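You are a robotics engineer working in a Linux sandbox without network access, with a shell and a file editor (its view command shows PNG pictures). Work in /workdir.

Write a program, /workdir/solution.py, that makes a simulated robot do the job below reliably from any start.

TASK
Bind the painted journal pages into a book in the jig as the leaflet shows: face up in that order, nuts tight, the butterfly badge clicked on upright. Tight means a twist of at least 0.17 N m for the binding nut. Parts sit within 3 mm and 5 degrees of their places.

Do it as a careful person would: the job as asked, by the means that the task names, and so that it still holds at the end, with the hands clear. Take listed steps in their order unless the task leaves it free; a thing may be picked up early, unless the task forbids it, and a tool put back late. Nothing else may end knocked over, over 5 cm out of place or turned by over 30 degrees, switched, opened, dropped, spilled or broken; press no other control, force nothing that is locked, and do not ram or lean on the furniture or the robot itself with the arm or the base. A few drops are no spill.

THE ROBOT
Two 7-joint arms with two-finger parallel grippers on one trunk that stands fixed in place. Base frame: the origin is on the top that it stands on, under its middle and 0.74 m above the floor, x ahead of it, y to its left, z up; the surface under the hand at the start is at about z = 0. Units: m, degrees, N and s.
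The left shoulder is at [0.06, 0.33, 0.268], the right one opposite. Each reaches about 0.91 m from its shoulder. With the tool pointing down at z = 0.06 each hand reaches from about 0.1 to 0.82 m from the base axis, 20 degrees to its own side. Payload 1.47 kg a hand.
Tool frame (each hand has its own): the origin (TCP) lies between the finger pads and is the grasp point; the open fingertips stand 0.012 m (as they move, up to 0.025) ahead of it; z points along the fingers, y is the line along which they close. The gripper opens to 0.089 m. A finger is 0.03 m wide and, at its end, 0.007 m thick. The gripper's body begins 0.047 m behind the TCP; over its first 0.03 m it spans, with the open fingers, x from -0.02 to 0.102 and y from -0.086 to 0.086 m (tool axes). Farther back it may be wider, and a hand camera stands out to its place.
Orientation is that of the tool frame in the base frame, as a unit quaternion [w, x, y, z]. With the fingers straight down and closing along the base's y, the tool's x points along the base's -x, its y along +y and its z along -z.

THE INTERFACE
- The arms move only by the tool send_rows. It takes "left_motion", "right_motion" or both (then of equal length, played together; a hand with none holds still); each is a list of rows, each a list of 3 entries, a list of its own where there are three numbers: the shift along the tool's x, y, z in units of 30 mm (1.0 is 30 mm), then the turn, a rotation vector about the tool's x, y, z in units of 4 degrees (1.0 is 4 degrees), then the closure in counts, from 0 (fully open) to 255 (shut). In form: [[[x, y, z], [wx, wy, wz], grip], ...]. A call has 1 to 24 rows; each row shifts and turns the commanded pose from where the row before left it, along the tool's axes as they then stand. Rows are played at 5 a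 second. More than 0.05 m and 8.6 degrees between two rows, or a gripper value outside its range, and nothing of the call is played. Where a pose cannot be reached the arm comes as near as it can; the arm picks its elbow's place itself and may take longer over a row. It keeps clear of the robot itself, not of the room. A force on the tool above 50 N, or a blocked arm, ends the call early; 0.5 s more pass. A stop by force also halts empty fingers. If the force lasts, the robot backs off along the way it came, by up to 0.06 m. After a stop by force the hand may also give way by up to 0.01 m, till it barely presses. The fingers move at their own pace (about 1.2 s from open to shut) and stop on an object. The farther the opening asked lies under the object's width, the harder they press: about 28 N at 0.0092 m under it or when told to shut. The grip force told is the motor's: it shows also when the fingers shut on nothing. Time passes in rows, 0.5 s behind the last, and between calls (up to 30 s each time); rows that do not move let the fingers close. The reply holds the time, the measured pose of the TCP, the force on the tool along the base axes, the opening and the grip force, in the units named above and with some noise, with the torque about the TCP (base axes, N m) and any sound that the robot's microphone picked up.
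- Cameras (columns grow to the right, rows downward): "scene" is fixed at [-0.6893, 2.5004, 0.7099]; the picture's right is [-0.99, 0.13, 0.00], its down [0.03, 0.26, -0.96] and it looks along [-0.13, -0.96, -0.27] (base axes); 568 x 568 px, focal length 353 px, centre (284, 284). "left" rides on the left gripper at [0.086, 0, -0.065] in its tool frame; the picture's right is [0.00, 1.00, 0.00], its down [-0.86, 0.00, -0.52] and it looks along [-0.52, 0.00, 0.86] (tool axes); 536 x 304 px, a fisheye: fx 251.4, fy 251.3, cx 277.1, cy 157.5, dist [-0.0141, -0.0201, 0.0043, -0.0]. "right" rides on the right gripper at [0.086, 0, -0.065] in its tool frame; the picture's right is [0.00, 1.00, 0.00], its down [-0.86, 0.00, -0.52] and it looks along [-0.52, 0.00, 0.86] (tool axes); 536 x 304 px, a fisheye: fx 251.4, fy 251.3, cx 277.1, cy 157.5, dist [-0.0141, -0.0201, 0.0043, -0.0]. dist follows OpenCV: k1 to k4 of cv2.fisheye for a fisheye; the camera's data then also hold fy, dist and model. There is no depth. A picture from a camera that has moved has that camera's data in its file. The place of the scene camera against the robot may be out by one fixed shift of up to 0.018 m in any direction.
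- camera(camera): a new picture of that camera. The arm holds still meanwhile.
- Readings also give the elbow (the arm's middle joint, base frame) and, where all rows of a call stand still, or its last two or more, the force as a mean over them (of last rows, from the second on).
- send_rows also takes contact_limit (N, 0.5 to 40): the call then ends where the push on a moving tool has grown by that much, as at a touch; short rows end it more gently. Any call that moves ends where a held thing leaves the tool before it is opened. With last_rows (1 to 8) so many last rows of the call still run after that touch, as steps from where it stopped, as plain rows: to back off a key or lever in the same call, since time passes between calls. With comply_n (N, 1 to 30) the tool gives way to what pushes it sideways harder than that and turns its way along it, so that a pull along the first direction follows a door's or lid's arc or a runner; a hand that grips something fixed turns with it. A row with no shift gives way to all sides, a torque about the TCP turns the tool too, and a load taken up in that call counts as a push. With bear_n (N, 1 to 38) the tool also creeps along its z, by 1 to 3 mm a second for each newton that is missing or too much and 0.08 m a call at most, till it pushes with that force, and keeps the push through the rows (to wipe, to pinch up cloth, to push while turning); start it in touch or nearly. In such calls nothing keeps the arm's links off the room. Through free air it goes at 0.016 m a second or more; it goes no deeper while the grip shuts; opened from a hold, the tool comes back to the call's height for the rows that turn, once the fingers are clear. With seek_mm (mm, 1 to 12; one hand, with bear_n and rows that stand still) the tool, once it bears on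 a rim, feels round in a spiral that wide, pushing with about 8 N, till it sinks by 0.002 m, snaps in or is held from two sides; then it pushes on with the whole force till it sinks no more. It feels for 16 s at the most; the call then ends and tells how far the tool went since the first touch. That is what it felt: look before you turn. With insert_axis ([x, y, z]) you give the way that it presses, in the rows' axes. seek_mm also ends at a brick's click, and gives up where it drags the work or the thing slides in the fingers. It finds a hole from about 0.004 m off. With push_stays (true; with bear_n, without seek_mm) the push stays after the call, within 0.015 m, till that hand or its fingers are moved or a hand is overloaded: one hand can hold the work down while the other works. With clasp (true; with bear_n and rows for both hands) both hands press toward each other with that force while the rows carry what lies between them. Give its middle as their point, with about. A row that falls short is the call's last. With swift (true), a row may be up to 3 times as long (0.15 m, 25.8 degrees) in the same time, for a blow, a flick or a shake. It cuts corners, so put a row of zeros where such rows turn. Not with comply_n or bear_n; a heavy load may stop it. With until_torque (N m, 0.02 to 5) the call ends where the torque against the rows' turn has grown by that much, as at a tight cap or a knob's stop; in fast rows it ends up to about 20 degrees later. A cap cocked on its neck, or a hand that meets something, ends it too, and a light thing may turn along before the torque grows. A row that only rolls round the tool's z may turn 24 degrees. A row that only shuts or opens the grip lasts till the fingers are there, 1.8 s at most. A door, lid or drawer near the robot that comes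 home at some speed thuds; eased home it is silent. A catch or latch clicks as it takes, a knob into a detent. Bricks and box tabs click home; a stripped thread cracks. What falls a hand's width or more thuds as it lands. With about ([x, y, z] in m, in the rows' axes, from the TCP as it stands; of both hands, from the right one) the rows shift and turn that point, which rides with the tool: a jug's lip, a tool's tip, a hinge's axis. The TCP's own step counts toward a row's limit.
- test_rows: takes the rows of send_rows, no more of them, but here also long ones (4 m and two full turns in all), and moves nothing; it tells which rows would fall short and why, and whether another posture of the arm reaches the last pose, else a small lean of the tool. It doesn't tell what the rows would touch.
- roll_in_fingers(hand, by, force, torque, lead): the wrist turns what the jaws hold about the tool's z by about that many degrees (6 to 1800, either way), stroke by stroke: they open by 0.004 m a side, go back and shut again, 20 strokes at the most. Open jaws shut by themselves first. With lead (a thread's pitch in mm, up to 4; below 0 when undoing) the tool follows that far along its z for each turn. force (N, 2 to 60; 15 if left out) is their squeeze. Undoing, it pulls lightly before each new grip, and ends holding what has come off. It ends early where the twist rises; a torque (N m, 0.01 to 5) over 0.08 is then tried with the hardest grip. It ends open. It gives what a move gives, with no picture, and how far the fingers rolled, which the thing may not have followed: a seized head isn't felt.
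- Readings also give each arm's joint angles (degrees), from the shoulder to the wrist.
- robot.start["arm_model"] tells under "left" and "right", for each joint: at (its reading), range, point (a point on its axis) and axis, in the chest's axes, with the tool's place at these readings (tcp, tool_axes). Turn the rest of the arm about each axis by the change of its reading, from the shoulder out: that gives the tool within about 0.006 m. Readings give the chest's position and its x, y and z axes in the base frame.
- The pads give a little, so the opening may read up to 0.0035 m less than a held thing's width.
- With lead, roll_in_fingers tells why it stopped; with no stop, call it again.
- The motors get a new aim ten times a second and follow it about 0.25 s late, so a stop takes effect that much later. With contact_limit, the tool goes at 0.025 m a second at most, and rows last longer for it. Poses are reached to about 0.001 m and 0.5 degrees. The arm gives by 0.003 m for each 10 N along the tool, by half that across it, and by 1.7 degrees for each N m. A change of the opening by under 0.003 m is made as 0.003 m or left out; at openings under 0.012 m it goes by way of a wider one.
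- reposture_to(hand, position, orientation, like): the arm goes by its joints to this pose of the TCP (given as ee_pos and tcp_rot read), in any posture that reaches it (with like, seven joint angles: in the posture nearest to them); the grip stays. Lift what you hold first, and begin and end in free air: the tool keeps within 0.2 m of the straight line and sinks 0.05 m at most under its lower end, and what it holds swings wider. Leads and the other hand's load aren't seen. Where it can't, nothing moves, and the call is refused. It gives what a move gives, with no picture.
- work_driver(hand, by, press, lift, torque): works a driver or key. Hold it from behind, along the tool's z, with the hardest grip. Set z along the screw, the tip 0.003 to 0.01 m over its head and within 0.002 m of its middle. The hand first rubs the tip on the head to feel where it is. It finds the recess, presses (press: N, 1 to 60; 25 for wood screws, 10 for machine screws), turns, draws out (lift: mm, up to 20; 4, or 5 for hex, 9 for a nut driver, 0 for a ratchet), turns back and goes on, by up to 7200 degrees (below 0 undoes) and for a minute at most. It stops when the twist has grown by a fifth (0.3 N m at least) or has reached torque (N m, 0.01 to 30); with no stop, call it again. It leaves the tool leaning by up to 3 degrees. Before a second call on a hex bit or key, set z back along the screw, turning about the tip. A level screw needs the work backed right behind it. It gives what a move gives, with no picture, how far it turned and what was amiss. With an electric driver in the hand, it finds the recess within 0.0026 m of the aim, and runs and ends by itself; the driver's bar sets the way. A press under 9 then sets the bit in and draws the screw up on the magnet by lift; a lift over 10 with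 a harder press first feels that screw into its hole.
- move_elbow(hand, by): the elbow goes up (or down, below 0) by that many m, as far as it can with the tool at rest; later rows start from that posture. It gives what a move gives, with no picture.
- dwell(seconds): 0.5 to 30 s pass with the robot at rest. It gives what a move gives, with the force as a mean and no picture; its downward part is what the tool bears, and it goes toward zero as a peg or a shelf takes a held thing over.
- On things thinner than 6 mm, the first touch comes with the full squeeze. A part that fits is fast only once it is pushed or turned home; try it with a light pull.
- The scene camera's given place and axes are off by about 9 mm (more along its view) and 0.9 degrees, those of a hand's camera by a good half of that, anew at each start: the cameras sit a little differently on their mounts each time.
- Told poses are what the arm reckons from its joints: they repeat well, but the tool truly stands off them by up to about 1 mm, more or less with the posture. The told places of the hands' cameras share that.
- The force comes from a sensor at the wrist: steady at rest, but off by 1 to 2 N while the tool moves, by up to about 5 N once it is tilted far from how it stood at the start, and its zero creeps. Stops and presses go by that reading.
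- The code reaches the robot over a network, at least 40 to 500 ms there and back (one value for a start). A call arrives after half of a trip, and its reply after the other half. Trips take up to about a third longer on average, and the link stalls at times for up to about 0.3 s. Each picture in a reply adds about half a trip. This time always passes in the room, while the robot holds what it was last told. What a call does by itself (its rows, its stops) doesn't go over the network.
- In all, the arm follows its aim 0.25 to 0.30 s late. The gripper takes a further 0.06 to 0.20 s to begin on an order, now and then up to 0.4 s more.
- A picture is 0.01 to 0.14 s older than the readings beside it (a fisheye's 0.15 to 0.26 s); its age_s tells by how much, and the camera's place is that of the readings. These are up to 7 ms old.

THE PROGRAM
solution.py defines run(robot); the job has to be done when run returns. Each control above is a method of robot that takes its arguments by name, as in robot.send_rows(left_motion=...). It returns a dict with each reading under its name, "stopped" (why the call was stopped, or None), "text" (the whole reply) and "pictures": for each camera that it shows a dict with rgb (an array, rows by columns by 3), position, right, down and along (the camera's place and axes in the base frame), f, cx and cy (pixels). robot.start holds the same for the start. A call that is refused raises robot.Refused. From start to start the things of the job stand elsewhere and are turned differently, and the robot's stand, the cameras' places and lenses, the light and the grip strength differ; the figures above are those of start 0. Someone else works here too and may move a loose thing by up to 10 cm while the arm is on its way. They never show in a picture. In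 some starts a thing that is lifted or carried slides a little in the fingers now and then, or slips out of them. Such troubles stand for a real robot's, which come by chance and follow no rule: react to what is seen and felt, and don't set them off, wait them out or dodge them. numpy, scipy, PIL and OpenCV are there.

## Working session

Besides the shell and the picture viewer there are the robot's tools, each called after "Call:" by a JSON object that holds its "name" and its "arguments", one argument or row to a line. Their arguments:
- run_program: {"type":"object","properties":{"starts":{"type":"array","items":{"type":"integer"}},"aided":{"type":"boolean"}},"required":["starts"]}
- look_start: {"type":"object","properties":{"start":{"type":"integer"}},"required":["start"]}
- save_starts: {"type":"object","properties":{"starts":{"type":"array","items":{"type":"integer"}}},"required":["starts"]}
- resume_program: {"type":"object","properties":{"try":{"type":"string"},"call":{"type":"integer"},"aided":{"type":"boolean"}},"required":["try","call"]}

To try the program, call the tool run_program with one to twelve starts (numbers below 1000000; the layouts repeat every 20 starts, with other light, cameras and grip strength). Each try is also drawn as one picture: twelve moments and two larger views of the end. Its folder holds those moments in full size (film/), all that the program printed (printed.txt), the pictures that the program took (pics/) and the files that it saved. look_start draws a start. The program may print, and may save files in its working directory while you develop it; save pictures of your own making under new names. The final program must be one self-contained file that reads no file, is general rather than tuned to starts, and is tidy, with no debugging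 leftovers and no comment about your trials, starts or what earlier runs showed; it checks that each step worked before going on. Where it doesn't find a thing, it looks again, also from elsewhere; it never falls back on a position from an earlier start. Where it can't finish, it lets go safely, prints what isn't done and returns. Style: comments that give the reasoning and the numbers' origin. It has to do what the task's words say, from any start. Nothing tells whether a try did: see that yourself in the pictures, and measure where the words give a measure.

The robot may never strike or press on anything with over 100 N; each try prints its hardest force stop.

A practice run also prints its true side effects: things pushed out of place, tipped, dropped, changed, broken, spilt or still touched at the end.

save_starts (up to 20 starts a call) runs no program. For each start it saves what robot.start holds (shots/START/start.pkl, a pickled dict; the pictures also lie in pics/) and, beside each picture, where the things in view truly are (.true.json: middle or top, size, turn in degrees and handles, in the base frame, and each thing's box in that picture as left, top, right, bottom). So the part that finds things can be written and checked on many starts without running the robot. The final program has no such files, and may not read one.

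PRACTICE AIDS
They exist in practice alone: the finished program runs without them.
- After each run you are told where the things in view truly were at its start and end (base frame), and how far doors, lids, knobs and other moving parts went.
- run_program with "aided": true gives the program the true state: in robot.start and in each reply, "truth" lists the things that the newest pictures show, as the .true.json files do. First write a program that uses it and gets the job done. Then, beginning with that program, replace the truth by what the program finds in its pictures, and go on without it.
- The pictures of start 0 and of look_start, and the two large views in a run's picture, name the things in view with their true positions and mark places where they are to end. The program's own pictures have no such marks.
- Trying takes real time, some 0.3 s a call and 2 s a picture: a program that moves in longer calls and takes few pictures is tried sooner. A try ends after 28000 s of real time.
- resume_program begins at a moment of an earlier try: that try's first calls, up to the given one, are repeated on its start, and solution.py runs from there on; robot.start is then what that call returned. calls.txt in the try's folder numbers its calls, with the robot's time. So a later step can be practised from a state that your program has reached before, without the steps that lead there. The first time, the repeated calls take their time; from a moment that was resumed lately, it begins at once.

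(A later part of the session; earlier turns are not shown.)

```bash
cd /workdir && ls && wc -l src/*.py && cat src/a_geom.py
```

```text
__pycache__
cal.pkl
cam0.py
dev_survey.py
exp.py
k2.py
k3.py
kin0.py
last.sh
lib0.py
m1.py
mos.py
pics
pl.sh
runs
shots
show.py
solution.py
src
start0
tab.py
tab2.py
v1.py
v2.py
vdev.py
view
  221 src/a_geom.py
  217 src/b_arm.py
  256 src/c_view.py
   62 src/d_parts.py
  756 total
from dataclasses import dataclass, field
from itertools import product
from typing import NamedTuple

import cv2
import numpy as np
from scipy.spatial.transform import Rotation

# ---------------------------------------------------------------------------------------------
# The parts (m). Sizes and heights were read off the parts; every place is found in pictures.
# ---------------------------------------------------------------------------------------------
BOARD_TOP = 0.009             # the binding board lies on the table, whose top is z = 0
REST_TOP = 0.029              # top of the jig and of the blocks that the sheets lie on
REST_HALF = 0.029             # half the side of such a block
HOLE_ALONG = 0.036            # holes and posts: either side of a sheet's middle, along the spine
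HOLE_ACROSS = 0.0515          # ... and this far from the middle toward the spine
HOLE_RADIUS = 0.0035
POST_TOP = 0.060
STRIP_HALF = np.array([0.0625, 0.010])
STRIP_THICK = 0.005
STRIP_REST_TOP = 0.019
NUT_RADIUS, NUT_HEIGHT = 0.012, 0.011
BADGE_RADIUS, BADGE_HEIGHT = 0.021, 0.011
STUD = np.array([0.015, -0.010])   # the badge's stud, from the front cover's middle

# Half side and thickness of the sheets, in the leaflet's order from the bottom up.
SHEETS = {"back cover": (0.0655, 0.003), "red page": (0.0625, 0.0025),
          "yellow page": (0.0625, 0.0025), "teal page": (0.0625, 0.0025),
          "white page": (0.0625, 0.0025), "front cover": (0.0655, 0.003)}

X, Y, Z = np.eye(3)
DOWN = np.diag([-1.0, 1.0, -1.0])   # fingers down, closing along y, camera on the robot's side
FULL_OPENING = 0.089
CAMERA_ON_TOOL = np.array([0.086, 0.0, -0.065])


class Trouble(Exception):
    """A step did not work out; the text says which."""


# ---------------------------------------------------------------------------------------------
# Geometry
# ---------------------------------------------------------------------------------------------
def turn(axis, degrees):
    return Rotation.from_rotvec(np.radians(degrees) * np.asarray(axis, float)).as_matrix()


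def rotation_vector(R):
    return Rotation.from_matrix(R).as_rotvec()


def heading(v):
    return np.degrees(np.arctan2(v[1], v[0]))


def wrap(degrees, period=360):
    return (degrees + period / 2) % period - period / 2


def at_height(p, z):
    return np.array([p[0], p[1], z])


class Pose(NamedTuple):
    """A pose of the tool and the opening asked of its fingers."""
    p: np.ndarray
    R: np.ndarray
    opening: float = 0.0

    def shifted(self, by):
        return self._replace(p=self.p + by)

    def raised_to(self, z):
        return self._replace(p=at_height(self.p, z))

    def opened(self, opening):
        return self._replace(opening=opening)

    def turned(self, R, about):
        return Pose(about + R @ (self.p - about), R @ self.R, self.opening)

    def toward(self, goal, count):
        """Equal steps along the straight line to goal, the last one being goal."""
        swing = rotation_vector(self.R.T @ goal.R)
        return [Pose(self.p + (goal.p - self.p) * s,
                     self.R @ Rotation.from_rotvec(swing * s).as_matrix(), goal.opening)
                for s in np.arange(1, count + 1) / count]

    def steps_to(self, goal, shift, degrees):
        swing = np.degrees(np.linalg.norm(rotation_vector(self.R.T @ goal.R)))
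        return int(max(1, np.ceil(np.linalg.norm(goal.p - self.p) / shift), np.ceil(swing / degrees)))


@dataclass
class Solid:
    """A box whose upright edges are rounded by radius; with no width, it is a cylinder."""
    centre: np.ndarray
    half: tuple
    R: np.ndarray = field(default_factory=lambda: np.eye(3))
    radius: float = 0.0

    def distance(self, points):
        d = np.abs((points - self.centre) @ self.R) - self.half
        side = self.outside(d[..., 0], d[..., 1]) - self.radius
        return self.outside(side, d[..., 2])

    @staticmethod
    def outside(a, b):
        return np.hypot(np.maximum(a, 0), np.maximum(b, 0)) + np.minimum(np.maximum(a, b), 0)


def upright(centre, half, low, high, R=np.eye(3), radius=0.0):
    return Solid(at_height(centre, (low + high) / 2), (*half, (high - low) / 2), R, radius)


def clearance(points, radii, solids):
    """Least gap between balls (points[..., n, 3], radii[n]) and the solids; below 0 they meet."""
    gap = np.full(points.shape[:-2], 1.0)
    for solid in solids:
        gap = np.minimum(gap, (solid.distance(points) - radii).min(-1))
    return gap


def tip_reach(opening):
    """How far the fingertips stand ahead of the TCP: they swing on links of 55 mm."""
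    return np.sqrt(0.055 ** 2 - (opening / 2 - 0.009) ** 2) - 0.0299


def finger_points(opening):
    """Points on the left and right finger, shape (2, n, 3), in the tool frame.

    The pairs are (distance behind the tip, thickness there): a thin tip, a thicker shank, and the
    linkage that bulges out toward the knuckle.
    """
    profile = [(0, 0.0065), (0.006, 0.0065), (0.012, 0.0125), (0.022, 0.0125), (0.034, 0.0125),
               (0.048, 0.031), (0.063, 0.051)]
    one = np.array([[x, min(opening / 2 + y, 0.086), tip_reach(opening) - back]
                    for back, thick in profile for y in (0, thick)
                    for x in (-0.015, -0.005, 0.005, 0.015)])
    return np.array([one, one * [1, -1, 1]])


# Balls (x, y, z, radius) that cover the gripper's body, its side block and the camera.
HAND_BALLS = np.array([[0, 0.025, -0.075, 0.028], [0, -0.025, -0.075, 0.028],
                       [0, 0.014, -0.110, 0.037], [0, -0.014, -0.110, 0.037],
                       [-0.032, 0, -0.100, 0.025], [0.055, 0, -0.085, 0.020],
                       [0.083, 0, -0.067, 0.022]])


def hand_clearance(poses, solids):
    """Least gap between the hand and the solids at each of the poses."""
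    balls = {w: np.vstack([np.pad(finger_points(w).reshape(-1, 3), ((0, 0), (0, 1))), HAND_BALLS])
             for w in {pose.opening for pose in poses}}
    points = np.array([pose.p + balls[pose.opening][:, :3] @ pose.R.T for pose in poses])
    return clearance(points, balls[poses[0].opening][:, 3], solids)


class Chain:
    """Kinematics of one arm, for many postures (rows of joint angles in degrees) at once."""

    def __init__(self, start, hand):
        model = start["arm_model"][hand]
        chest, origin = np.array(start["chest axes"]), np.array(start["chest position"])
        self.home = np.array(model["at"], float)
        self.limits = np.array(model["range"], float).T
        self.points = origin + np.array(model["point"]) @ chest
        self.axes = np.array(model["axis"]) @ chest
        self.axes /= np.linalg.norm(self.axes, axis=1, keepdims=True)
        self.tcp = origin + np.array(model["tcp"]) @ chest
        self.tool = Rotation.from_matrix((np.array(model["tool_axes"]) @ chest).T).as_matrix()
        self.shoulder = self.points[0]

    def forward(self, q):
        """TCP, tool axes, and a point on each joint's axis with that axis."""
        R, shift = np.tile(np.eye(3), (len(q), 1, 1)), np.zeros((len(q), 3))
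        points, axes = [], []
        for point, axis, angle in zip(self.points, self.axes, np.radians(q - self.home).T):
            points.append(R @ point + shift)
            axes.append(R @ axis)
            R = R @ Rotation.from_rotvec(angle[:, None] * axis).as_matrix()
            shift = points[-1] - R @ point
        return R @ self.tcp + shift, R @ self.tool, np.stack(points, 1), np.stack(axes, 1)

    def solve(self, q, p, R, rounds):
        """Postures near q that reach the poses (damped least squares), and what error is left."""
        for _ in range(rounds):
            tcp, tool, points, axes = self.forward(q)
            error = np.hstack([p - tcp, 0.2 * rotation_vector(R @ tool.transpose(0, 2, 1))])
            J = np.concatenate([np.cross(axes, tcp[:, None] - points), 0.2 * axes], 2)
            damped = J.transpose(0, 2, 1) @ J + 1e-4 * np.eye(6)
            step = np.degrees(J @ np.linalg.solve(damped, error[..., None]))[..., 0]
            q = q + step * np.minimum(1, 25 / (np.abs(step).max(1, keepdims=True) + 1e-9))
        return q, np.linalg.norm(error, axis=1)

    def seeds(self, pose):
        """Elbow-up first guesses: three swings of the elbow, three bends and two rolls of the wrist."""
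        way = np.sign(self.axes[0, 2]) * heading(pose.p - 0.2 * pose.R[:, 2] - self.shoulder)
        return np.array([[way + swing, 10, -swing, 120, bend, 55, roll]
                         for swing, bend, roll in product((-40, 0, 40), (-70, 0, 70), (-90, 90))], float)

    def margin(self, q):
        """Degrees left to the nearest joint limit; an elbow under 35 degrees counts as stretched."""
        return np.minimum(np.minimum(q - self.limits[0], self.limits[1] - q).min(-1), q[..., 3] - 35)

    def balls(self, q):
        """Balls that cover the arm: points, radii, and how many of them make the upper arm."""
        tcp, tool, joints, axes = self.forward(q)
        shoulder, top, elbow, wrist, flange = (joints[:, i] for i in (1, 2, 3, 4, 6))
        bend = wrist + axes[:, 4] * np.sum((elbow - wrist) * axes[:, 4], 1, keepdims=True)
        upper = [(shoulder + (top - shoulder) * s, 0.06) for s in (0, 0.33, 0.66, 1)] + [(elbow, 0.065)]
        lower = [(bend + (wrist - bend) * s, 0.05) for s in (0, 0.2, 0.4, 0.6, 0.8, 1)]
        lower += [((wrist + flange) / 2, 0.05), (flange, 0.045)]
        lower += [(tcp + tool @ ball[:3], ball[3]) for ball in HAND_BALLS]
        lower += [(tcp + tool @ [0, y, z], r) for y, z, r in ((0.03, -0.02, 0.025), (-0.03, -0.02, 0.025))]
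        return (np.stack([point for point, _ in upper + lower], 1),
                np.array([radius for _, radius in upper + lower]), len(upper))


# The camera mast between the arms: its foot, the bracket above that, and the pole.
MAST = [upright((0, 0), (0, 0), 0, 0.09, radius=0.046), upright((0, 0), (0.055, 0.025), 0.08, 0.11),
        upright((-0.025, 0), (0.01, 0), 0.1, 0.8, radius=0.02)]
```

```bash
cd /workdir && cat src/b_arm.py
```

```text
# ---------------------------------------------------------------------------------------------
# Moving an arm
# ---------------------------------------------------------------------------------------------
class Arm:
    """One arm: plans postures that keep clear of things, and plays poses as rows."""

    def __init__(self, robot, hand, readings, solids):
        self.robot, self.hand, self.readings, self.solids = robot, hand, readings, solids
        self.chain = Chain(robot.start, hand)
        self.column = [upright(self.chain.shoulder, (0, 0), 0, 0.3, radius=0.052),
                       upright(self.chain.shoulder, (0, 0), 0, 0.015, radius=0.065)]
        self.other = None
        self.lens = Lens()
        self.aim = self.measured().opened(FULL_OPENING)   # rows are steps from the commanded pose

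    def read(self, name):
        return self.readings[f"{self.hand}_{name}"]

    def joints(self):
        return np.array(self.read("joint angles"), float)

    def measured(self):
        w, x, y, z = self.read("tcp_rot")
        return Pose(np.array(self.read("ee_pos")), Rotation.from_quat([x, y, z, w]).as_matrix(),
                    self.read("grip_width"))

    def call(self, control, **arguments):
        reply = getattr(self.robot, control)(**arguments)
        self.readings.update(reply)
        return reply

    def resync(self):
        self.aim = self.measured().opened(self.aim.opening)

    def rows(self, poses):
        rows, last = [], self.aim
        for pose in poses:
            closure = int(round(255 * (1 - np.clip(pose.opening / FULL_OPENING, 0, 1))))
            rows.append([(last.R.T @ (pose.p - last.p) / 0.03).tolist(),
                         (np.degrees(rotation_vector(last.R.T @ pose.R)) / 4).tolist(), closure])
            last = pose
        return {f"{self.hand}_motion": rows}

    def play(self, poses, **options):
        """One row for each pose. Returns whether the tool got to the last one."""
        for first in range(0, len(poses), 24):
            part = poses[first:first + 24]
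            reply = self.call("send_rows", **self.rows(part), **options)
            self.aim = part[-1]
            if reply["stopped"] or "bear_n" in options or np.linalg.norm(self.measured().p - self.aim.p) > 0.004:
                self.resync()
                return False
        return True

    def move(self, *goals, step=0.035, **options):
        """Go through the goals on straight lines, by rows of the given length."""
        poses, last = [], self.aim
        for goal in goals:
            poses += last.toward(goal, last.steps_to(goal, step, 8))
            last = goal
        return self.play(poses, **options)

    def settle(self, goal):
        """Go to goal and take out the half millimetre of backlash that the readings then show."""
        if not self.move(goal, step=0.01):
            return False
        self.play([self.aim.shifted(goal.p - self.measured().p)] * 2)
        return True

    def set_opening(self, opening):
        self.play([self.aim.opened(opening)])

    def holds(self, width, tolerance):
        """The pads give a little, so the opening may read less than the width but not more."""
        return width - tolerance < self.read("grip_width") < width + 0.002

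    def picture(self):
        self.call("dwell", seconds=0.5)   # a picture is up to 0.26 s old: be at rest by then
        return View(self.call("camera", camera=self.hand)["pictures"][self.hand], self)

    # Planning
    def room_to_spare(self, q):
        """Least gap between the arm in each posture and the robot itself or the things around."""
        points, radii, upper = self.chain.balls(q)
        other, other_radii, _ = self.other.chain.balls(self.other.joints()[None])
        between = np.linalg.norm(points[:, :, None] - other[0], axis=-1) - radii[:, None] - other_radii
        return np.minimum.reduce([
            between.min((1, 2)) - 0.015,      # the robot keeps about 15 mm from itself
            clearance(points, radii + 0.012, MAST + self.other.column),
            clearance(points[:, upper + 2:], radii[upper + 2:] + 0.012, self.column),
            clearance(points[:, :upper + 8], radii[:upper + 8] + 0.01, self.solids())])

    def postures(self, paths):
        """For paths of equally many poses: (quality, index of the path, posture to begin it in).

        Rows move the joints about as little as they can, so following a path that way from a
        posture shows what it comes near. Quality is 1 with 20 degrees and 20 mm to spare all the
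        way, and 0 at a limit; the best come first.
        """
        index = np.repeat(np.arange(len(paths)), 19)
        q = np.vstack([np.vstack([self.joints(), self.chain.seeds(path[0])]) for path in paths])

        def reach(q, poses, rounds):
            return self.chain.solve(q, np.array([pose.p for pose in poses])[index],
                                    np.array([pose.R for pose in poses])[index], rounds)

        def rate(q, error):
            spare = np.minimum(self.chain.margin(q) / 20, self.room_to_spare(q) / 0.02)
            return np.where(error < 0.002, np.minimum(spare, 1), -1)

        first, error = reach(q, [path[0] for path in paths], 30)
        first[:, ::2] = wrap(first[:, ::2])
        quality, q = rate(first, error), first
        for k in range(1, len(paths[0])):
            count = max(path[k - 1].steps_to(path[k], 0.05, 15) for path in paths)
            for poses in zip(*[path[k - 1].toward(path[k], count) for path in paths]):
                alive = quality > 0
                if not alive.any():
                    return []
                index, first = index[alive], first[alive]
                q, error = reach(q[alive], poses, 4)
                quality = np.minimum(quality[alive], rate(q, error))
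        effort = np.abs(first - self.joints()).sum(1) / 3000 + np.abs(first[:, 2]) / 1000
        order = [i for i in np.argsort(effort - quality) if quality[i] > 0]
        return [(quality[i] - effort[i], index[i], first[i]) for i in order]

    def swing_is_clear(self, q_from, q_to):
        """Whether the hand keeps off everything while the joints turn evenly between two postures."""
        q = q_from + np.linspace(0, 1, 25)[:, None] * (q_to - q_from)
        tcp, tool = self.chain.forward(q)[:2]
        gap = hand_clearance([Pose(p, R, self.aim.opening) for p, R in zip(tcp, tool)], self.solids())
        return gap.min() > min(0.035, gap[0] - 0.005, gap[-1] - 0.005) and self.room_to_spare(q)[3:-3].min() > -0.01

    def swing(self, pose, q):
        x, y, z, w = Rotation.from_matrix(pose.R).as_quat()
        try:
            reply = self.call("reposture_to", hand=self.hand, position=pose.p.tolist(),
                              orientation=[w, x, y, z], like=q.tolist())
        except self.robot.Refused:
            return False
        self.aim = pose.opened(self.aim.opening)
        if reply["stopped"] or np.linalg.norm(self.measured().p - pose.p) > 0.004:
            self.resync()
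            return False
        return True

    def travel(self, pose, q):
        """Go to pose in posture q: directly if that is clear, else over higher stations."""
        def station(pose, q):
            high = pose.shifted(np.array([0, 0, 0.08]))
            return high, self.chain.solve(q[None], high.p, high.R[None], 10)[0][0]

        now, goal = self.joints(), (pose, q)
        rise, descent = station(self.aim, now), station(pose, q)
        q_home = np.array([q[0], -25, 0, 110, 0, 85, (now[6] + q[6]) / 2])
        tcp, tool = self.chain.forward(q_home[None])[:2]
        home = (Pose(tcp[0], tool[0]), q_home)
        for route in ([goal], [rise, goal], [descent, goal], [rise, descent, goal], [home, goal],
                      [rise, home, descent, goal]):
            chain = [now] + [posture for _, posture in route]
            if all(self.swing_is_clear(a, b) for a, b in zip(chain, chain[1:])):
                if all(self.swing(*stop) for stop in route):
                    return True
                if np.abs(self.joints() - now).max() > 1:
                    return False
        return False

    def begin(self, paths, costs=None):
        """Go to the start of the best path that the arm can follow to its end; returns its index.

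        Costs are on the scale of the quality. None comes back if no path will do.
        """
        if not paths:
            return None
        costs = np.zeros(len(paths)) if costs is None else costs
        ranked, tried = sorted(self.postures(paths), key=lambda c: costs[c[1]] - c[0]), []
        for _, index, q in ranked:
            if any(i == index and np.abs(q - old).max() < 30 for i, old in tried):
                continue
            if len(tried) == 8:
                break
            tried.append((index, q))
            path = paths[index]
            if self.travel(path[0], q) and (len(path) == 1 or self.can_follow(path[1:])):
                return index
        return None

    def can_follow(self, poses):
        reply = self.robot.test_rows(**self.rows(poses))
        return "fall short" not in reply["text"]

    def park(self):
        """Wait high up on the arm's own side, out of the other one's way."""
        place = self.chain.shoulder * [1, 1.5, 0] + [0.24, 0, 0.3]
        if np.linalg.norm(self.measured().p - place) > 0.02:
            if self.begin([[Pose(place, turn(Z, yaw) @ DOWN)] for yaw in range(0, 360, 45)]) is None:
                raise Trouble(f"the {self.hand} arm finds no way to its parking place")

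    def look_at(self, target, height, lean=20):
        """A picture from straight above target, or from as near to that as the arm gets.

        The camera is tilted 31 degrees toward the fingers; leaning the hand back brings what lies
        under the camera from the picture's edge to near its middle.
        """
        paths, costs = [], []
        for yaw, (aside, tilt) in product(range(0, 360, 30), ((0, lean), (0.5, 0), (1.0, -15))):
            R = turn(Z, yaw) @ turn(Y, tilt) @ DOWN
            camera = target + height * (Z - aside * turn(Z, yaw) @ X)
            paths.append([Pose(camera - R @ CAMERA_ON_TOOL, R, self.aim.opening)])
            costs.append(aside)
        gaps = hand_clearance([path[0] for path in paths], self.solids())
        free = np.flatnonzero(gaps > 0.015)
        if self.begin([paths[i] for i in free], np.array(costs)[free]) is None:
            return None
        return self.picture()
```

```bash
cd /workdir && cat src/c_view.py src/d_parts.py
```

```text
# ---------------------------------------------------------------------------------------------
# Pictures
# ---------------------------------------------------------------------------------------------
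class Lens:
    """How a hand's camera truly sits against its told place: shift (m) and turn (rad), in its own axes."""

    def __init__(self):
        self.offset = np.zeros(6)


class Frame(NamedTuple):
    """A place and axes; for a part, the middle of its top face, with y toward the spine."""
    p: np.ndarray
    R: np.ndarray

    def point(self, local):
        local = np.asarray(local, float)
        return self.p + local @ self.R[:, :local.shape[-1]].T

    def local(self, point):
        return (point - self.p) @ self.R

    def moved(self, by):
        """Shifted (m) and turned (rad) by six numbers, along its own axes."""
        return Frame(self.point(by[:3]), self.R @ Rotation.from_rotvec(by[3:]).as_matrix())

    @property
    def yaw(self):
        return heading(self.R[:, 0])


def level(p, z, yaw=0.0):
    return Frame(at_height(p, z), turn(Z, yaw))


class View:
    """A hand camera's picture, with the means to go between it and the base frame."""

    def __init__(self, picture, arm):
        self.lens = arm.lens
        self.told_position = np.array(picture["position"], float)
        self.told_axes = np.array([picture["right"], picture["down"], picture["along"]], float).T
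        self.focal = np.array([picture["f"], picture["fy"]])
        self.middle = np.array([picture["cx"], picture["cy"]])
        self.distortion = np.array(picture["dist"], float)
        self.rgb = cv2.GaussianBlur(np.asarray(picture["rgb"], np.float32), (0, 0), 0.6)
        self.free = self.unblocked(arm)

    def camera(self, offset=None):
        offset = self.lens.offset if offset is None else offset
        return Frame(self.told_position, self.told_axes).moved(offset)

    def project(self, points, offset=None):
        q = self.camera(offset).local(points)
        radius = np.hypot(q[..., 0], q[..., 1]) + 1e-12
        angle = np.arctan2(radius, q[..., 2])
        bent = angle * np.polyval([*self.distortion[::-1], 1], angle ** 2)
        return self.middle + self.focal * q[..., :2] * (bent / radius)[..., None]

    def unblocked(self, arm):
        """1 where the picture shows the scene, 0 on the robot and outside the lens's circle."""
        free = np.zeros(self.rgb.shape[:2], np.uint8)
        cv2.circle(free, tuple(int(v) for v in self.middle), int(self.focal[0]), 1, -1)
        hand = arm.measured()
        for finger in finger_points(hand.opening):
            for part in (finger[:40], finger[32:]):
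                hull = cv2.convexHull(np.int32(self.project(hand.p + part @ hand.R.T)))
                cv2.fillPoly(free, [hull], 0)
                cv2.polylines(free, [hull], True, 0, 9)
        for some_arm, count in ((arm, 11), (arm.other, None)):
            points, radii, _ = some_arm.chain.balls(some_arm.joints()[None])
            for point, radius in zip(points[0, :count], radii):
                q = self.camera().local(point)
                if q[2] > radius:
                    size = self.focal[0] * np.arcsin(radius / np.linalg.norm(q))
                    cv2.circle(free, tuple(int(v) for v in self.project(point)), int(size), 0, -1)
        return free.astype(np.float32)

    def sample(self, pixels):
        """Colours at an array (rows, columns, 2) of pixels, and whether each shows the scene."""
        u, v = np.float32(np.moveaxis(pixels, -1, 0))
        return (cv2.remap(self.rgb, u, v, cv2.INTER_CUBIC, borderMode=cv2.BORDER_REPLICATE),
                cv2.remap(self.free, u, v, cv2.INTER_LINEAR) > 0.99)

    def flat(self, plane, half, pitch):
        """The picture laid onto a plane: [i, j] shows plane.point((grid_x[i], grid_y[j]))."""
        grid = np.stack(np.meshgrid(*[np.arange(-round(h / pitch), round(h / pitch) + 1) * pitch for h in half],
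                                    indexing="ij"), -1)
        return (*self.sample(self.project(plane.point(grid))), grid)


def tints(rgb):
    """Log brightness, redness and yellowness. A shadow changes only the first, so it weighs less."""
    r, g, b = np.moveaxis(np.log(np.maximum(rgb, 0) + 12), -1, 0)
    return np.stack([0.5 * (r + g + b) / 3, r - g, (r + g) / 2 - b], -1).astype(np.float32)


def peaks(score, least, apart):
    """Indices of the local maxima above least, the highest first."""
    top = cv2.dilate(score, np.ones((apart, apart), np.uint8))
    return sorted(map(tuple, np.argwhere((score >= top) & (score > least))), key=lambda i: -score[i])


def find_rectangles(view, plane, half, reach, yaws, pitch, least=0.5):
    """Rectangles of a known size within reach of plane's origin: (score, frame), the best first.

    Each side counts in three pieces, and each piece up to 1 by the step in colour across it: that
    way one strong edge is not enough, and a piece that is hidden does little harm.
    """
    found = []
    size = np.round(np.array(half) / pitch).astype(int)
    for yaw in yaws:
        frame = Frame(plane.p, plane.R @ turn(Z, yaw))
        span = np.abs(turn(Z, yaw)[:2, :2]) @ reach + half + 3 * pitch
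        rgb, free, grid = view.flat(frame, span, pitch)
        colour = tints(rgb)
        score, pieces = 0, 0
        for axis in (0, 1):
            step = np.roll(colour, 1, axis) - np.roll(colour, -1, axis)
            step *= (np.roll(free, 1, axis) & np.roll(free, -1, axis))[..., None]
            count = 3 if size[1 - axis] > size[axis] / 2 else 1
            length = 2 * size[1 - axis] // count
            mean = cv2.blur(step, (length, 1) if axis == 0 else (1, length))
            strength = np.linalg.norm(mean, axis=-1)
            strength /= strength + 0.1
            for side, along in product((-1, 1), np.arange(count) - count // 2):
                score = score + np.roll(strength, (side * size[axis], along * length), (axis, 1 - axis))
                pieces += 1
        inner = (slice(size[0] + 2, -size[0] - 2), slice(size[1] + 2, -size[1] - 2))
        score, grid = score[inner] / pieces, grid[inner]
        found += [(score[i], Frame(frame.point(grid[i]), frame.R)) for i in peaks(score, least, 9)]
    return strongest(found, 0.012)


def find_discs(view, plane, radius, reach, least=0.3):
    """Discs of a known size within reach of plane's origin: (score, frame), the best first.

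    An edge counts as far as it runs round the middle, so that mere pattern scores little.
    """
    pitch = 0.001
    rgb, free, grid = view.flat(plane, np.asarray(reach) + radius + 3 * pitch, pitch)
    colour = cv2.GaussianBlur(tints(rgb), (0, 0), 0.8)
    dx, dy = (np.roll(colour, 1, axis) - np.roll(colour, -1, axis) for axis in (0, 1))
    xx, xy, yy = (np.sum(a * b, -1) * free for a, b in ((dx, dx), (dx, dy), (dy, dy)))
    score, normals = 0, circle(radius, count=24).normals
    for c, s in normals:
        radial = np.sqrt(np.abs(c * c * xx + 2 * c * s * xy + s * s * yy))
        strength = np.maximum(radial - np.sqrt(np.abs(xx + yy - radial ** 2)), 0)
        shift = (-round(radius * c / pitch), -round(radius * s / pitch))
        score = score + np.roll(strength / (strength + 0.04), shift, (0, 1))
    rim = round(radius / pitch) + 2
    inner = (slice(rim, -rim),) * 2
    score, grid = np.float32(score * free / len(normals))[inner], grid[inner]
    return [(score[i], Frame(plane.point(grid[i]), plane.R)) for i in peaks(score, least, 11)]


def strongest(found, apart):
    kept = []
    for item in sorted(found, key=lambda item: -item[0]):
        if all(np.linalg.norm(item[1].p - other[1].p) > apart for other in kept):
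            kept.append(item)
    return kept


class Outline(NamedTuple):
    """Points on the edges of a part's top face, their outward normals, and the depth of the wall below."""
    points: np.ndarray
    normals: np.ndarray
    walls: np.ndarray

    def __add__(self, other):
        return Outline(*[np.concatenate(pair) for pair in zip(self, other)])

    def seen_from(self, frame, camera):
        """The points in the base frame; where a wall faces the camera, its foot is the edge seen."""
        facing = np.sum((frame.local(camera)[:2] - self.points) * self.normals, 1) > 0
        return np.column_stack([self.points, -self.walls * facing])


def rectangle(half, wall, share=0.9):
    points, normals = [], []
    for axis, side in product((0, 1), (-1, 1)):
        for s in np.linspace(-share, share, max(4, int(half[1 - axis] / 0.0025))):
            points.append(np.roll([side * half[axis], s * half[1 - axis]], axis))
            normals.append(np.roll([side, 0], axis))
    return Outline(np.array(points), np.array(normals, float), np.full(len(points), wall))


def circle(radius, wall=0.0, centre=(0, 0), count=16):
    angles = np.arange(count) * 2 * np.pi / count
    normals = np.column_stack([np.cos(angles), np.sin(angles)])
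    return Outline(centre + radius * normals, normals, np.full(count, wall))


def find_edges(view, outline, frame, offset, reach):
    """Look across the outline, up to reach pixels to each side, for the edge that it stands for."""
    local = outline.seen_from(frame, view.camera(offset).p)
    pixels = view.project(frame.point(local), offset)
    tangents = np.column_stack([-outline.normals[:, 1], outline.normals[:, 0], 0 * outline.walls])
    along = view.project(frame.point(local + 0.001 * tangents), offset) - pixels
    along /= np.linalg.norm(along, axis=1, keepdims=True)
    across = along[:, ::-1] * [1, -1]
    steps = np.arange(-reach - 1, reach + 1.1, 0.5)
    rgb, free = view.sample(pixels[:, None] + steps[:, None] * across[:, None])
    slope = np.linalg.norm(rgb[:, 2:] - rgb[:, :-2], axis=-1)
    best = 1 + np.argmax(slope[:, 1:-1] / (1 + (steps[2:-2] / (2 * reach)) ** 2), 1)
    before, peak, after = (np.take_along_axis(slope, best[:, None] + k, 1)[:, 0] for k in (-1, 0, 1))
    true_peak = (peak >= before) & (peak >= after)
    shift = steps[best + 1] + 0.25 * true_peak * (after - before) / (2 * peak - before - after + 1e-6)
    weight = free.all(1) * true_peak * peak ** 2 / (peak ** 2 + (0.04 * np.median(view.rgb)) ** 2)
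    return local, pixels + shift[:, None] * across, across, weight, free.all(1)


def fit(views, outline, frame, spread, lens_spread=None, reaches=(4, 2, 1.5)):
    """Lay an outline onto the edges in the views, starting from frame.

    spread holds how far the six numbers of the pose may be off (0: known). With lens_spread the
    camera's offset is found, too. Returns the frame, the share of the visible outline that lies
    on an edge, and the offset.
    """
    scale = np.concatenate([spread, np.zeros(6) if lens_spread is None else lens_spread])
    first_offset, x = views[0].lens.offset, np.zeros(12)

    def state(x):
        return frame.moved((x * scale)[:6]), first_offset + (x * scale)[6:]

    def misses(x, edges):
        pose, offset = state(x)
        return np.concatenate([np.sum((view.project(pose.point(local), offset) - target) * across, 1)
                               for view, (local, target, across, _, _) in zip(views, edges)])

    for reach in reaches:
        edges = [find_edges(view, outline, *state(x), reach) for view in views]
        weight = np.concatenate([edge[3] for edge in edges])
        for _ in range(4):
            miss = misses(x, edges)
            J = np.column_stack([(misses(x + 1e-3 * e, edges) - miss) / 1e-3 if s else 0 * miss
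                                 for e, s in zip(np.eye(12), scale)])
            # Half a pixel of scatter; points far off the rest lie on some other edge.
            w = weight / 0.5 ** 2 / (1 + (miss / (reach / 3)) ** 2) ** 2
            x = x - np.linalg.solve(J.T @ (w[:, None] * J) + np.eye(12), J.T @ (w * miss) + x)
    visible = sum(edge[4].sum() for edge in edges)
    share = np.sum(weight * (np.abs(misses(x, edges)) < 0.8)) / max(visible, len(weight) / 2)
    return state(x)[0], share, state(x)[1]


def flat_spread(shift, degrees):
    return np.array([shift, shift, 0, 0, 0, np.radians(degrees)])


def patch(view, frame, points):
    """The colours at points of a frame's plane, as far as they are visible."""
    rgb, free = view.sample(view.project(frame.point(points)).reshape(1, -1, 2))
    return rgb[free]


# ---------------------------------------------------------------------------------------------
# Finding the parts
# ---------------------------------------------------------------------------------------------
def calibrate(views, near):
    """Find the camera's true offset from pictures of the back cover with the wrist rolled between them.

    The cover's size and height are known, so each picture tells where the camera was against it;
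    only one offset makes the cover come out at the same place in all. Returns that place, or None.
    """
    half, thick = SHEETS["back cover"]
    top = REST_TOP + thick
    outline = rectangle((half, half), thick, share=0.6)   # the jig's fences hide the corners
    seen = []
    for view in views:
        # A camera that sits higher than told makes the cover seem lower, so try several heights.
        found = [item for dz in np.arange(-0.027, 0.028, 0.003) for item in find_rectangles(
            view, level(near.p, top + dz, near.yaw), np.full(2, half), np.full(2, 0.035), (-1.5, 0, 1.5), 0.002)]
        if not found:
            return None
        best = max(found, key=lambda item: item[0])[1]
        seen.append(fit([view], outline, best, np.array([0.005, 0.005, 0.005, 0.01, 0.01, 0.02]))[0])
    cover = level(np.mean([frame.p for frame in seen], 0), top, np.mean([frame.yaw for frame in seen]))
    lens = views[0].lens
    lens.offset[:3] += np.mean([(cover.p - frame.p) @ view.told_axes for view, frame in zip(views, seen)], 0)
    cover, share, lens.offset = fit(views, outline, cover, flat_spread(0.01, 3),
                                    np.array([0.005] * 3 + [0.01] * 3), (4, 3, 2, 1.5))
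    return cover if share > 0.6 else None


def disc_points(inner, outer, centre=(0, 0)):
    return np.vstack([circle(radius, centre=centre).points for radius in np.linspace(inner, outer, 3)])


def hole_darkness(view, frame, centre, radius):
    """By what share the darkest spot near centre is darker than the face around it."""
    spot, face = (patch(view, frame, disc_points(*span, centre)) for span in ((0, radius), (radius + 0.003, radius + 0.005)))
    if len(spot) < 48 or len(face) < 24:
        return 0.0
    return 1 - np.percentile(spot.mean(1), 15) / np.percentile(face.mean(1) + 1, 30)


def sheet_name(view, frame):
    """Tell the sheets apart by their colour against the light wood and table around them."""
    grid = np.array(list(product(np.linspace(-0.1, 0.1, 41), repeat=2)))
    reach = np.abs(grid).max(1)
    face, around = patch(view, frame, grid[reach < 0.058]), patch(view, frame, grid[reach > 0.08])
    if len(face) < 250 or len(around) < 100:
        return None
    red, green, blue = np.median(face, 0)
    light = np.percentile(around.mean(1), 70)
    if red > 1.7 * green:
        return "red page"
    if green > 1.3 * red:
        return "teal page"
    if blue < 0.5 * green:
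        return "yellow page"
    if max(red, green, blue) < 0.6 * light:
        label = np.mean(face.mean(1) > (red + green + blue) / 3 + 0.3 * light)
        return "front cover" if label > 0.03 else "back cover"
    return "white page" if blue > 0.82 * red else None
```

```bash
cd /workdir; cat vdev.py v1.py v2.py
```

```text
import pickle,glob,sys,types
src=''.join(open(f'/workdir/src/{n}.py').read() for n in ['a_geom','b_arm','c_view']+[n[:-3] for n in sorted(__import__('os').listdir('/workdir/src')) if n[0] in 'd'])
exec(src)
np.set_printoptions(precision=4,suppress=True,linewidth=170)
def load(path):
    D=pickle.load(open(path,'rb')); readings=dict(D['start']); rb=types.SimpleNamespace(start=D['start'])
    L,A=[Arm(rb,h,readings,lambda:[]) for h in ('left','right')]; L.other,A.other=A,L
    arms=dict(left=L,right=A)
    def view(e):
        readings.update(e['readings']); v=View(e['pic'],arms[e['hand']]); v.tag=e['tag']; v.hand=e['hand']; v.pose=arms[e['hand']].measured(); return v
    return D,arms,view
def T(D,name): return [t for t in D['T'] if name in t['name']]
FILES=sorted(glob.glob('/workdir/runs/02[0-2]_*/data.pkl'),key=lambda f:int(f.split('start')[1].split('/')[0]))
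def sid(f): return int(f.split('start')[1].split('/')[0])
def mosaic(ims,cols,out='a',scale=1):
    ims=[cv2.resize(np.clip(i,0,255).astype(np.uint8),None,fx=scale,fy=scale,interpolation=cv2.INTER_CUBIC) for i in ims]
    h=max(i.shape[0] for i in ims); w=max(i.shape[1] for i in ims)
    ims=[cv2.copyMakeBorder(i,0,h-i.shape[0]+2,0,w-i.shape[1]+2,0) for i in ims]
    while len(ims)%cols: ims.append(np.zeros_like(ims[0]))
    cv2.imwrite(f'/workdir/view/{out}.png',np.vstack([np.hstack(ims[i:i+cols]) for i in range(0,len(ims),cols)])[:,:,::-1])
def cal(D,arms,view):
    J=np.array(T(D,'back')[0]['centre']); out={}
    for h in arms:
        out[h]=calibrate([view(e) for e in D['log'] if e['hand']==h and e['tag']=='cal'],level(J+[.004,-.004,0],.032,1))
    return out
from vdev import *
import time
C={}
for f in FILES:
    D,arms,view=load(f); J=np.array(T(D,'back')[0]['centre']); Fs=cal(D,arms,view); C[f]={h:arms[h].lens.offset for h in arms}
    for h in ('left','right'):
        F=Fs[h]; off=arms[h].lens.offset
        o=''
        for e in D['log']:
            if e['hand']==h and ('page' in e['tag'] or 'front' in e['tag']):
                v=view(e); t=T(D,e['tag'])[0]; hs,th=(.0655,.003) if 'front' in e['tag'] else (.0625,.0025)
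                r=find_rectangles(v,level(t['centre'],.029+th),np.array([hs,hs]),np.array([.03,.03]),np.arange(-8,9,2),0.0015,0.3)
                G,s,_=fit([v],rectangle([hs,hs],th),r[0][1],flat_spread(.003,2))
                o+=' %s %.2f %.2f (%.1f %.1f %.1f)'%(e['tag'][:1],r[0][0],s,*((G.p-t['centre'])[:2]*1000),G.yaw-90-t['yaw'])
        print(sid(f),h[0],'err',((F.p-J)[:2]*1000).round(1),'%.1f'%F.yaw,(off[:3]*1000).round(1),np.degrees(off[3:]).round(2),o)
pickle.dump(C,open('cal.pkl','wb'))
from vdev import *
import time
C=pickle.load(open('cal.pkl','rb')); rows=[]; ims=[]
for f in FILES:
    D,arms,view=load(f); J=np.array(T(D,'back')[0]['centre'])
    for h in arms: arms[h].lens.offset=C[f][h]
    o=''
    for k,e in enumerate(D['log']):
        if e['tag']!='survey': continue
        v=view(e); c=v.camera().p
        for hs,z in ((.0625,.0315),(.0655,.032)):
            for s,F in find_rectangles(v,level([.28,c[1]],z),np.array([hs,hs]),np.array([.2,.35]),np.arange(-7.5,8,2.5),0.002,0.62):
                n=sheet_name(v,F)
                t=min(D['T'],key=lambda t:np.linalg.norm(np.array(t['centre'][:2])-F.p[:2])); d=np.linalg.norm(np.array(t['centre'][:2])-F.p[:2])
                if n and SHEETS[n][0]==hs: rows.append((sid(f),n,t['name'] if d<.004 else 'FALSE%.0f'%(d*1000),s))
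import collections
G=collections.defaultdict(list)
for s,n,t,sc in rows: G[(n,t if 'FALSE' not in t else 'FALSE')].append((round(float(sc),2),s,t[5:] if 'FALSE' in t else ''))
for k in sorted(G):
    best=collections.defaultdict(float)
    for sc,s,_ in G[k]: best[s]=max(best[s],sc)
    print(k,len(G[k]),'starts',len(best),'min of best',min(best.values()),'max',sorted(G[k])[-4:])
```

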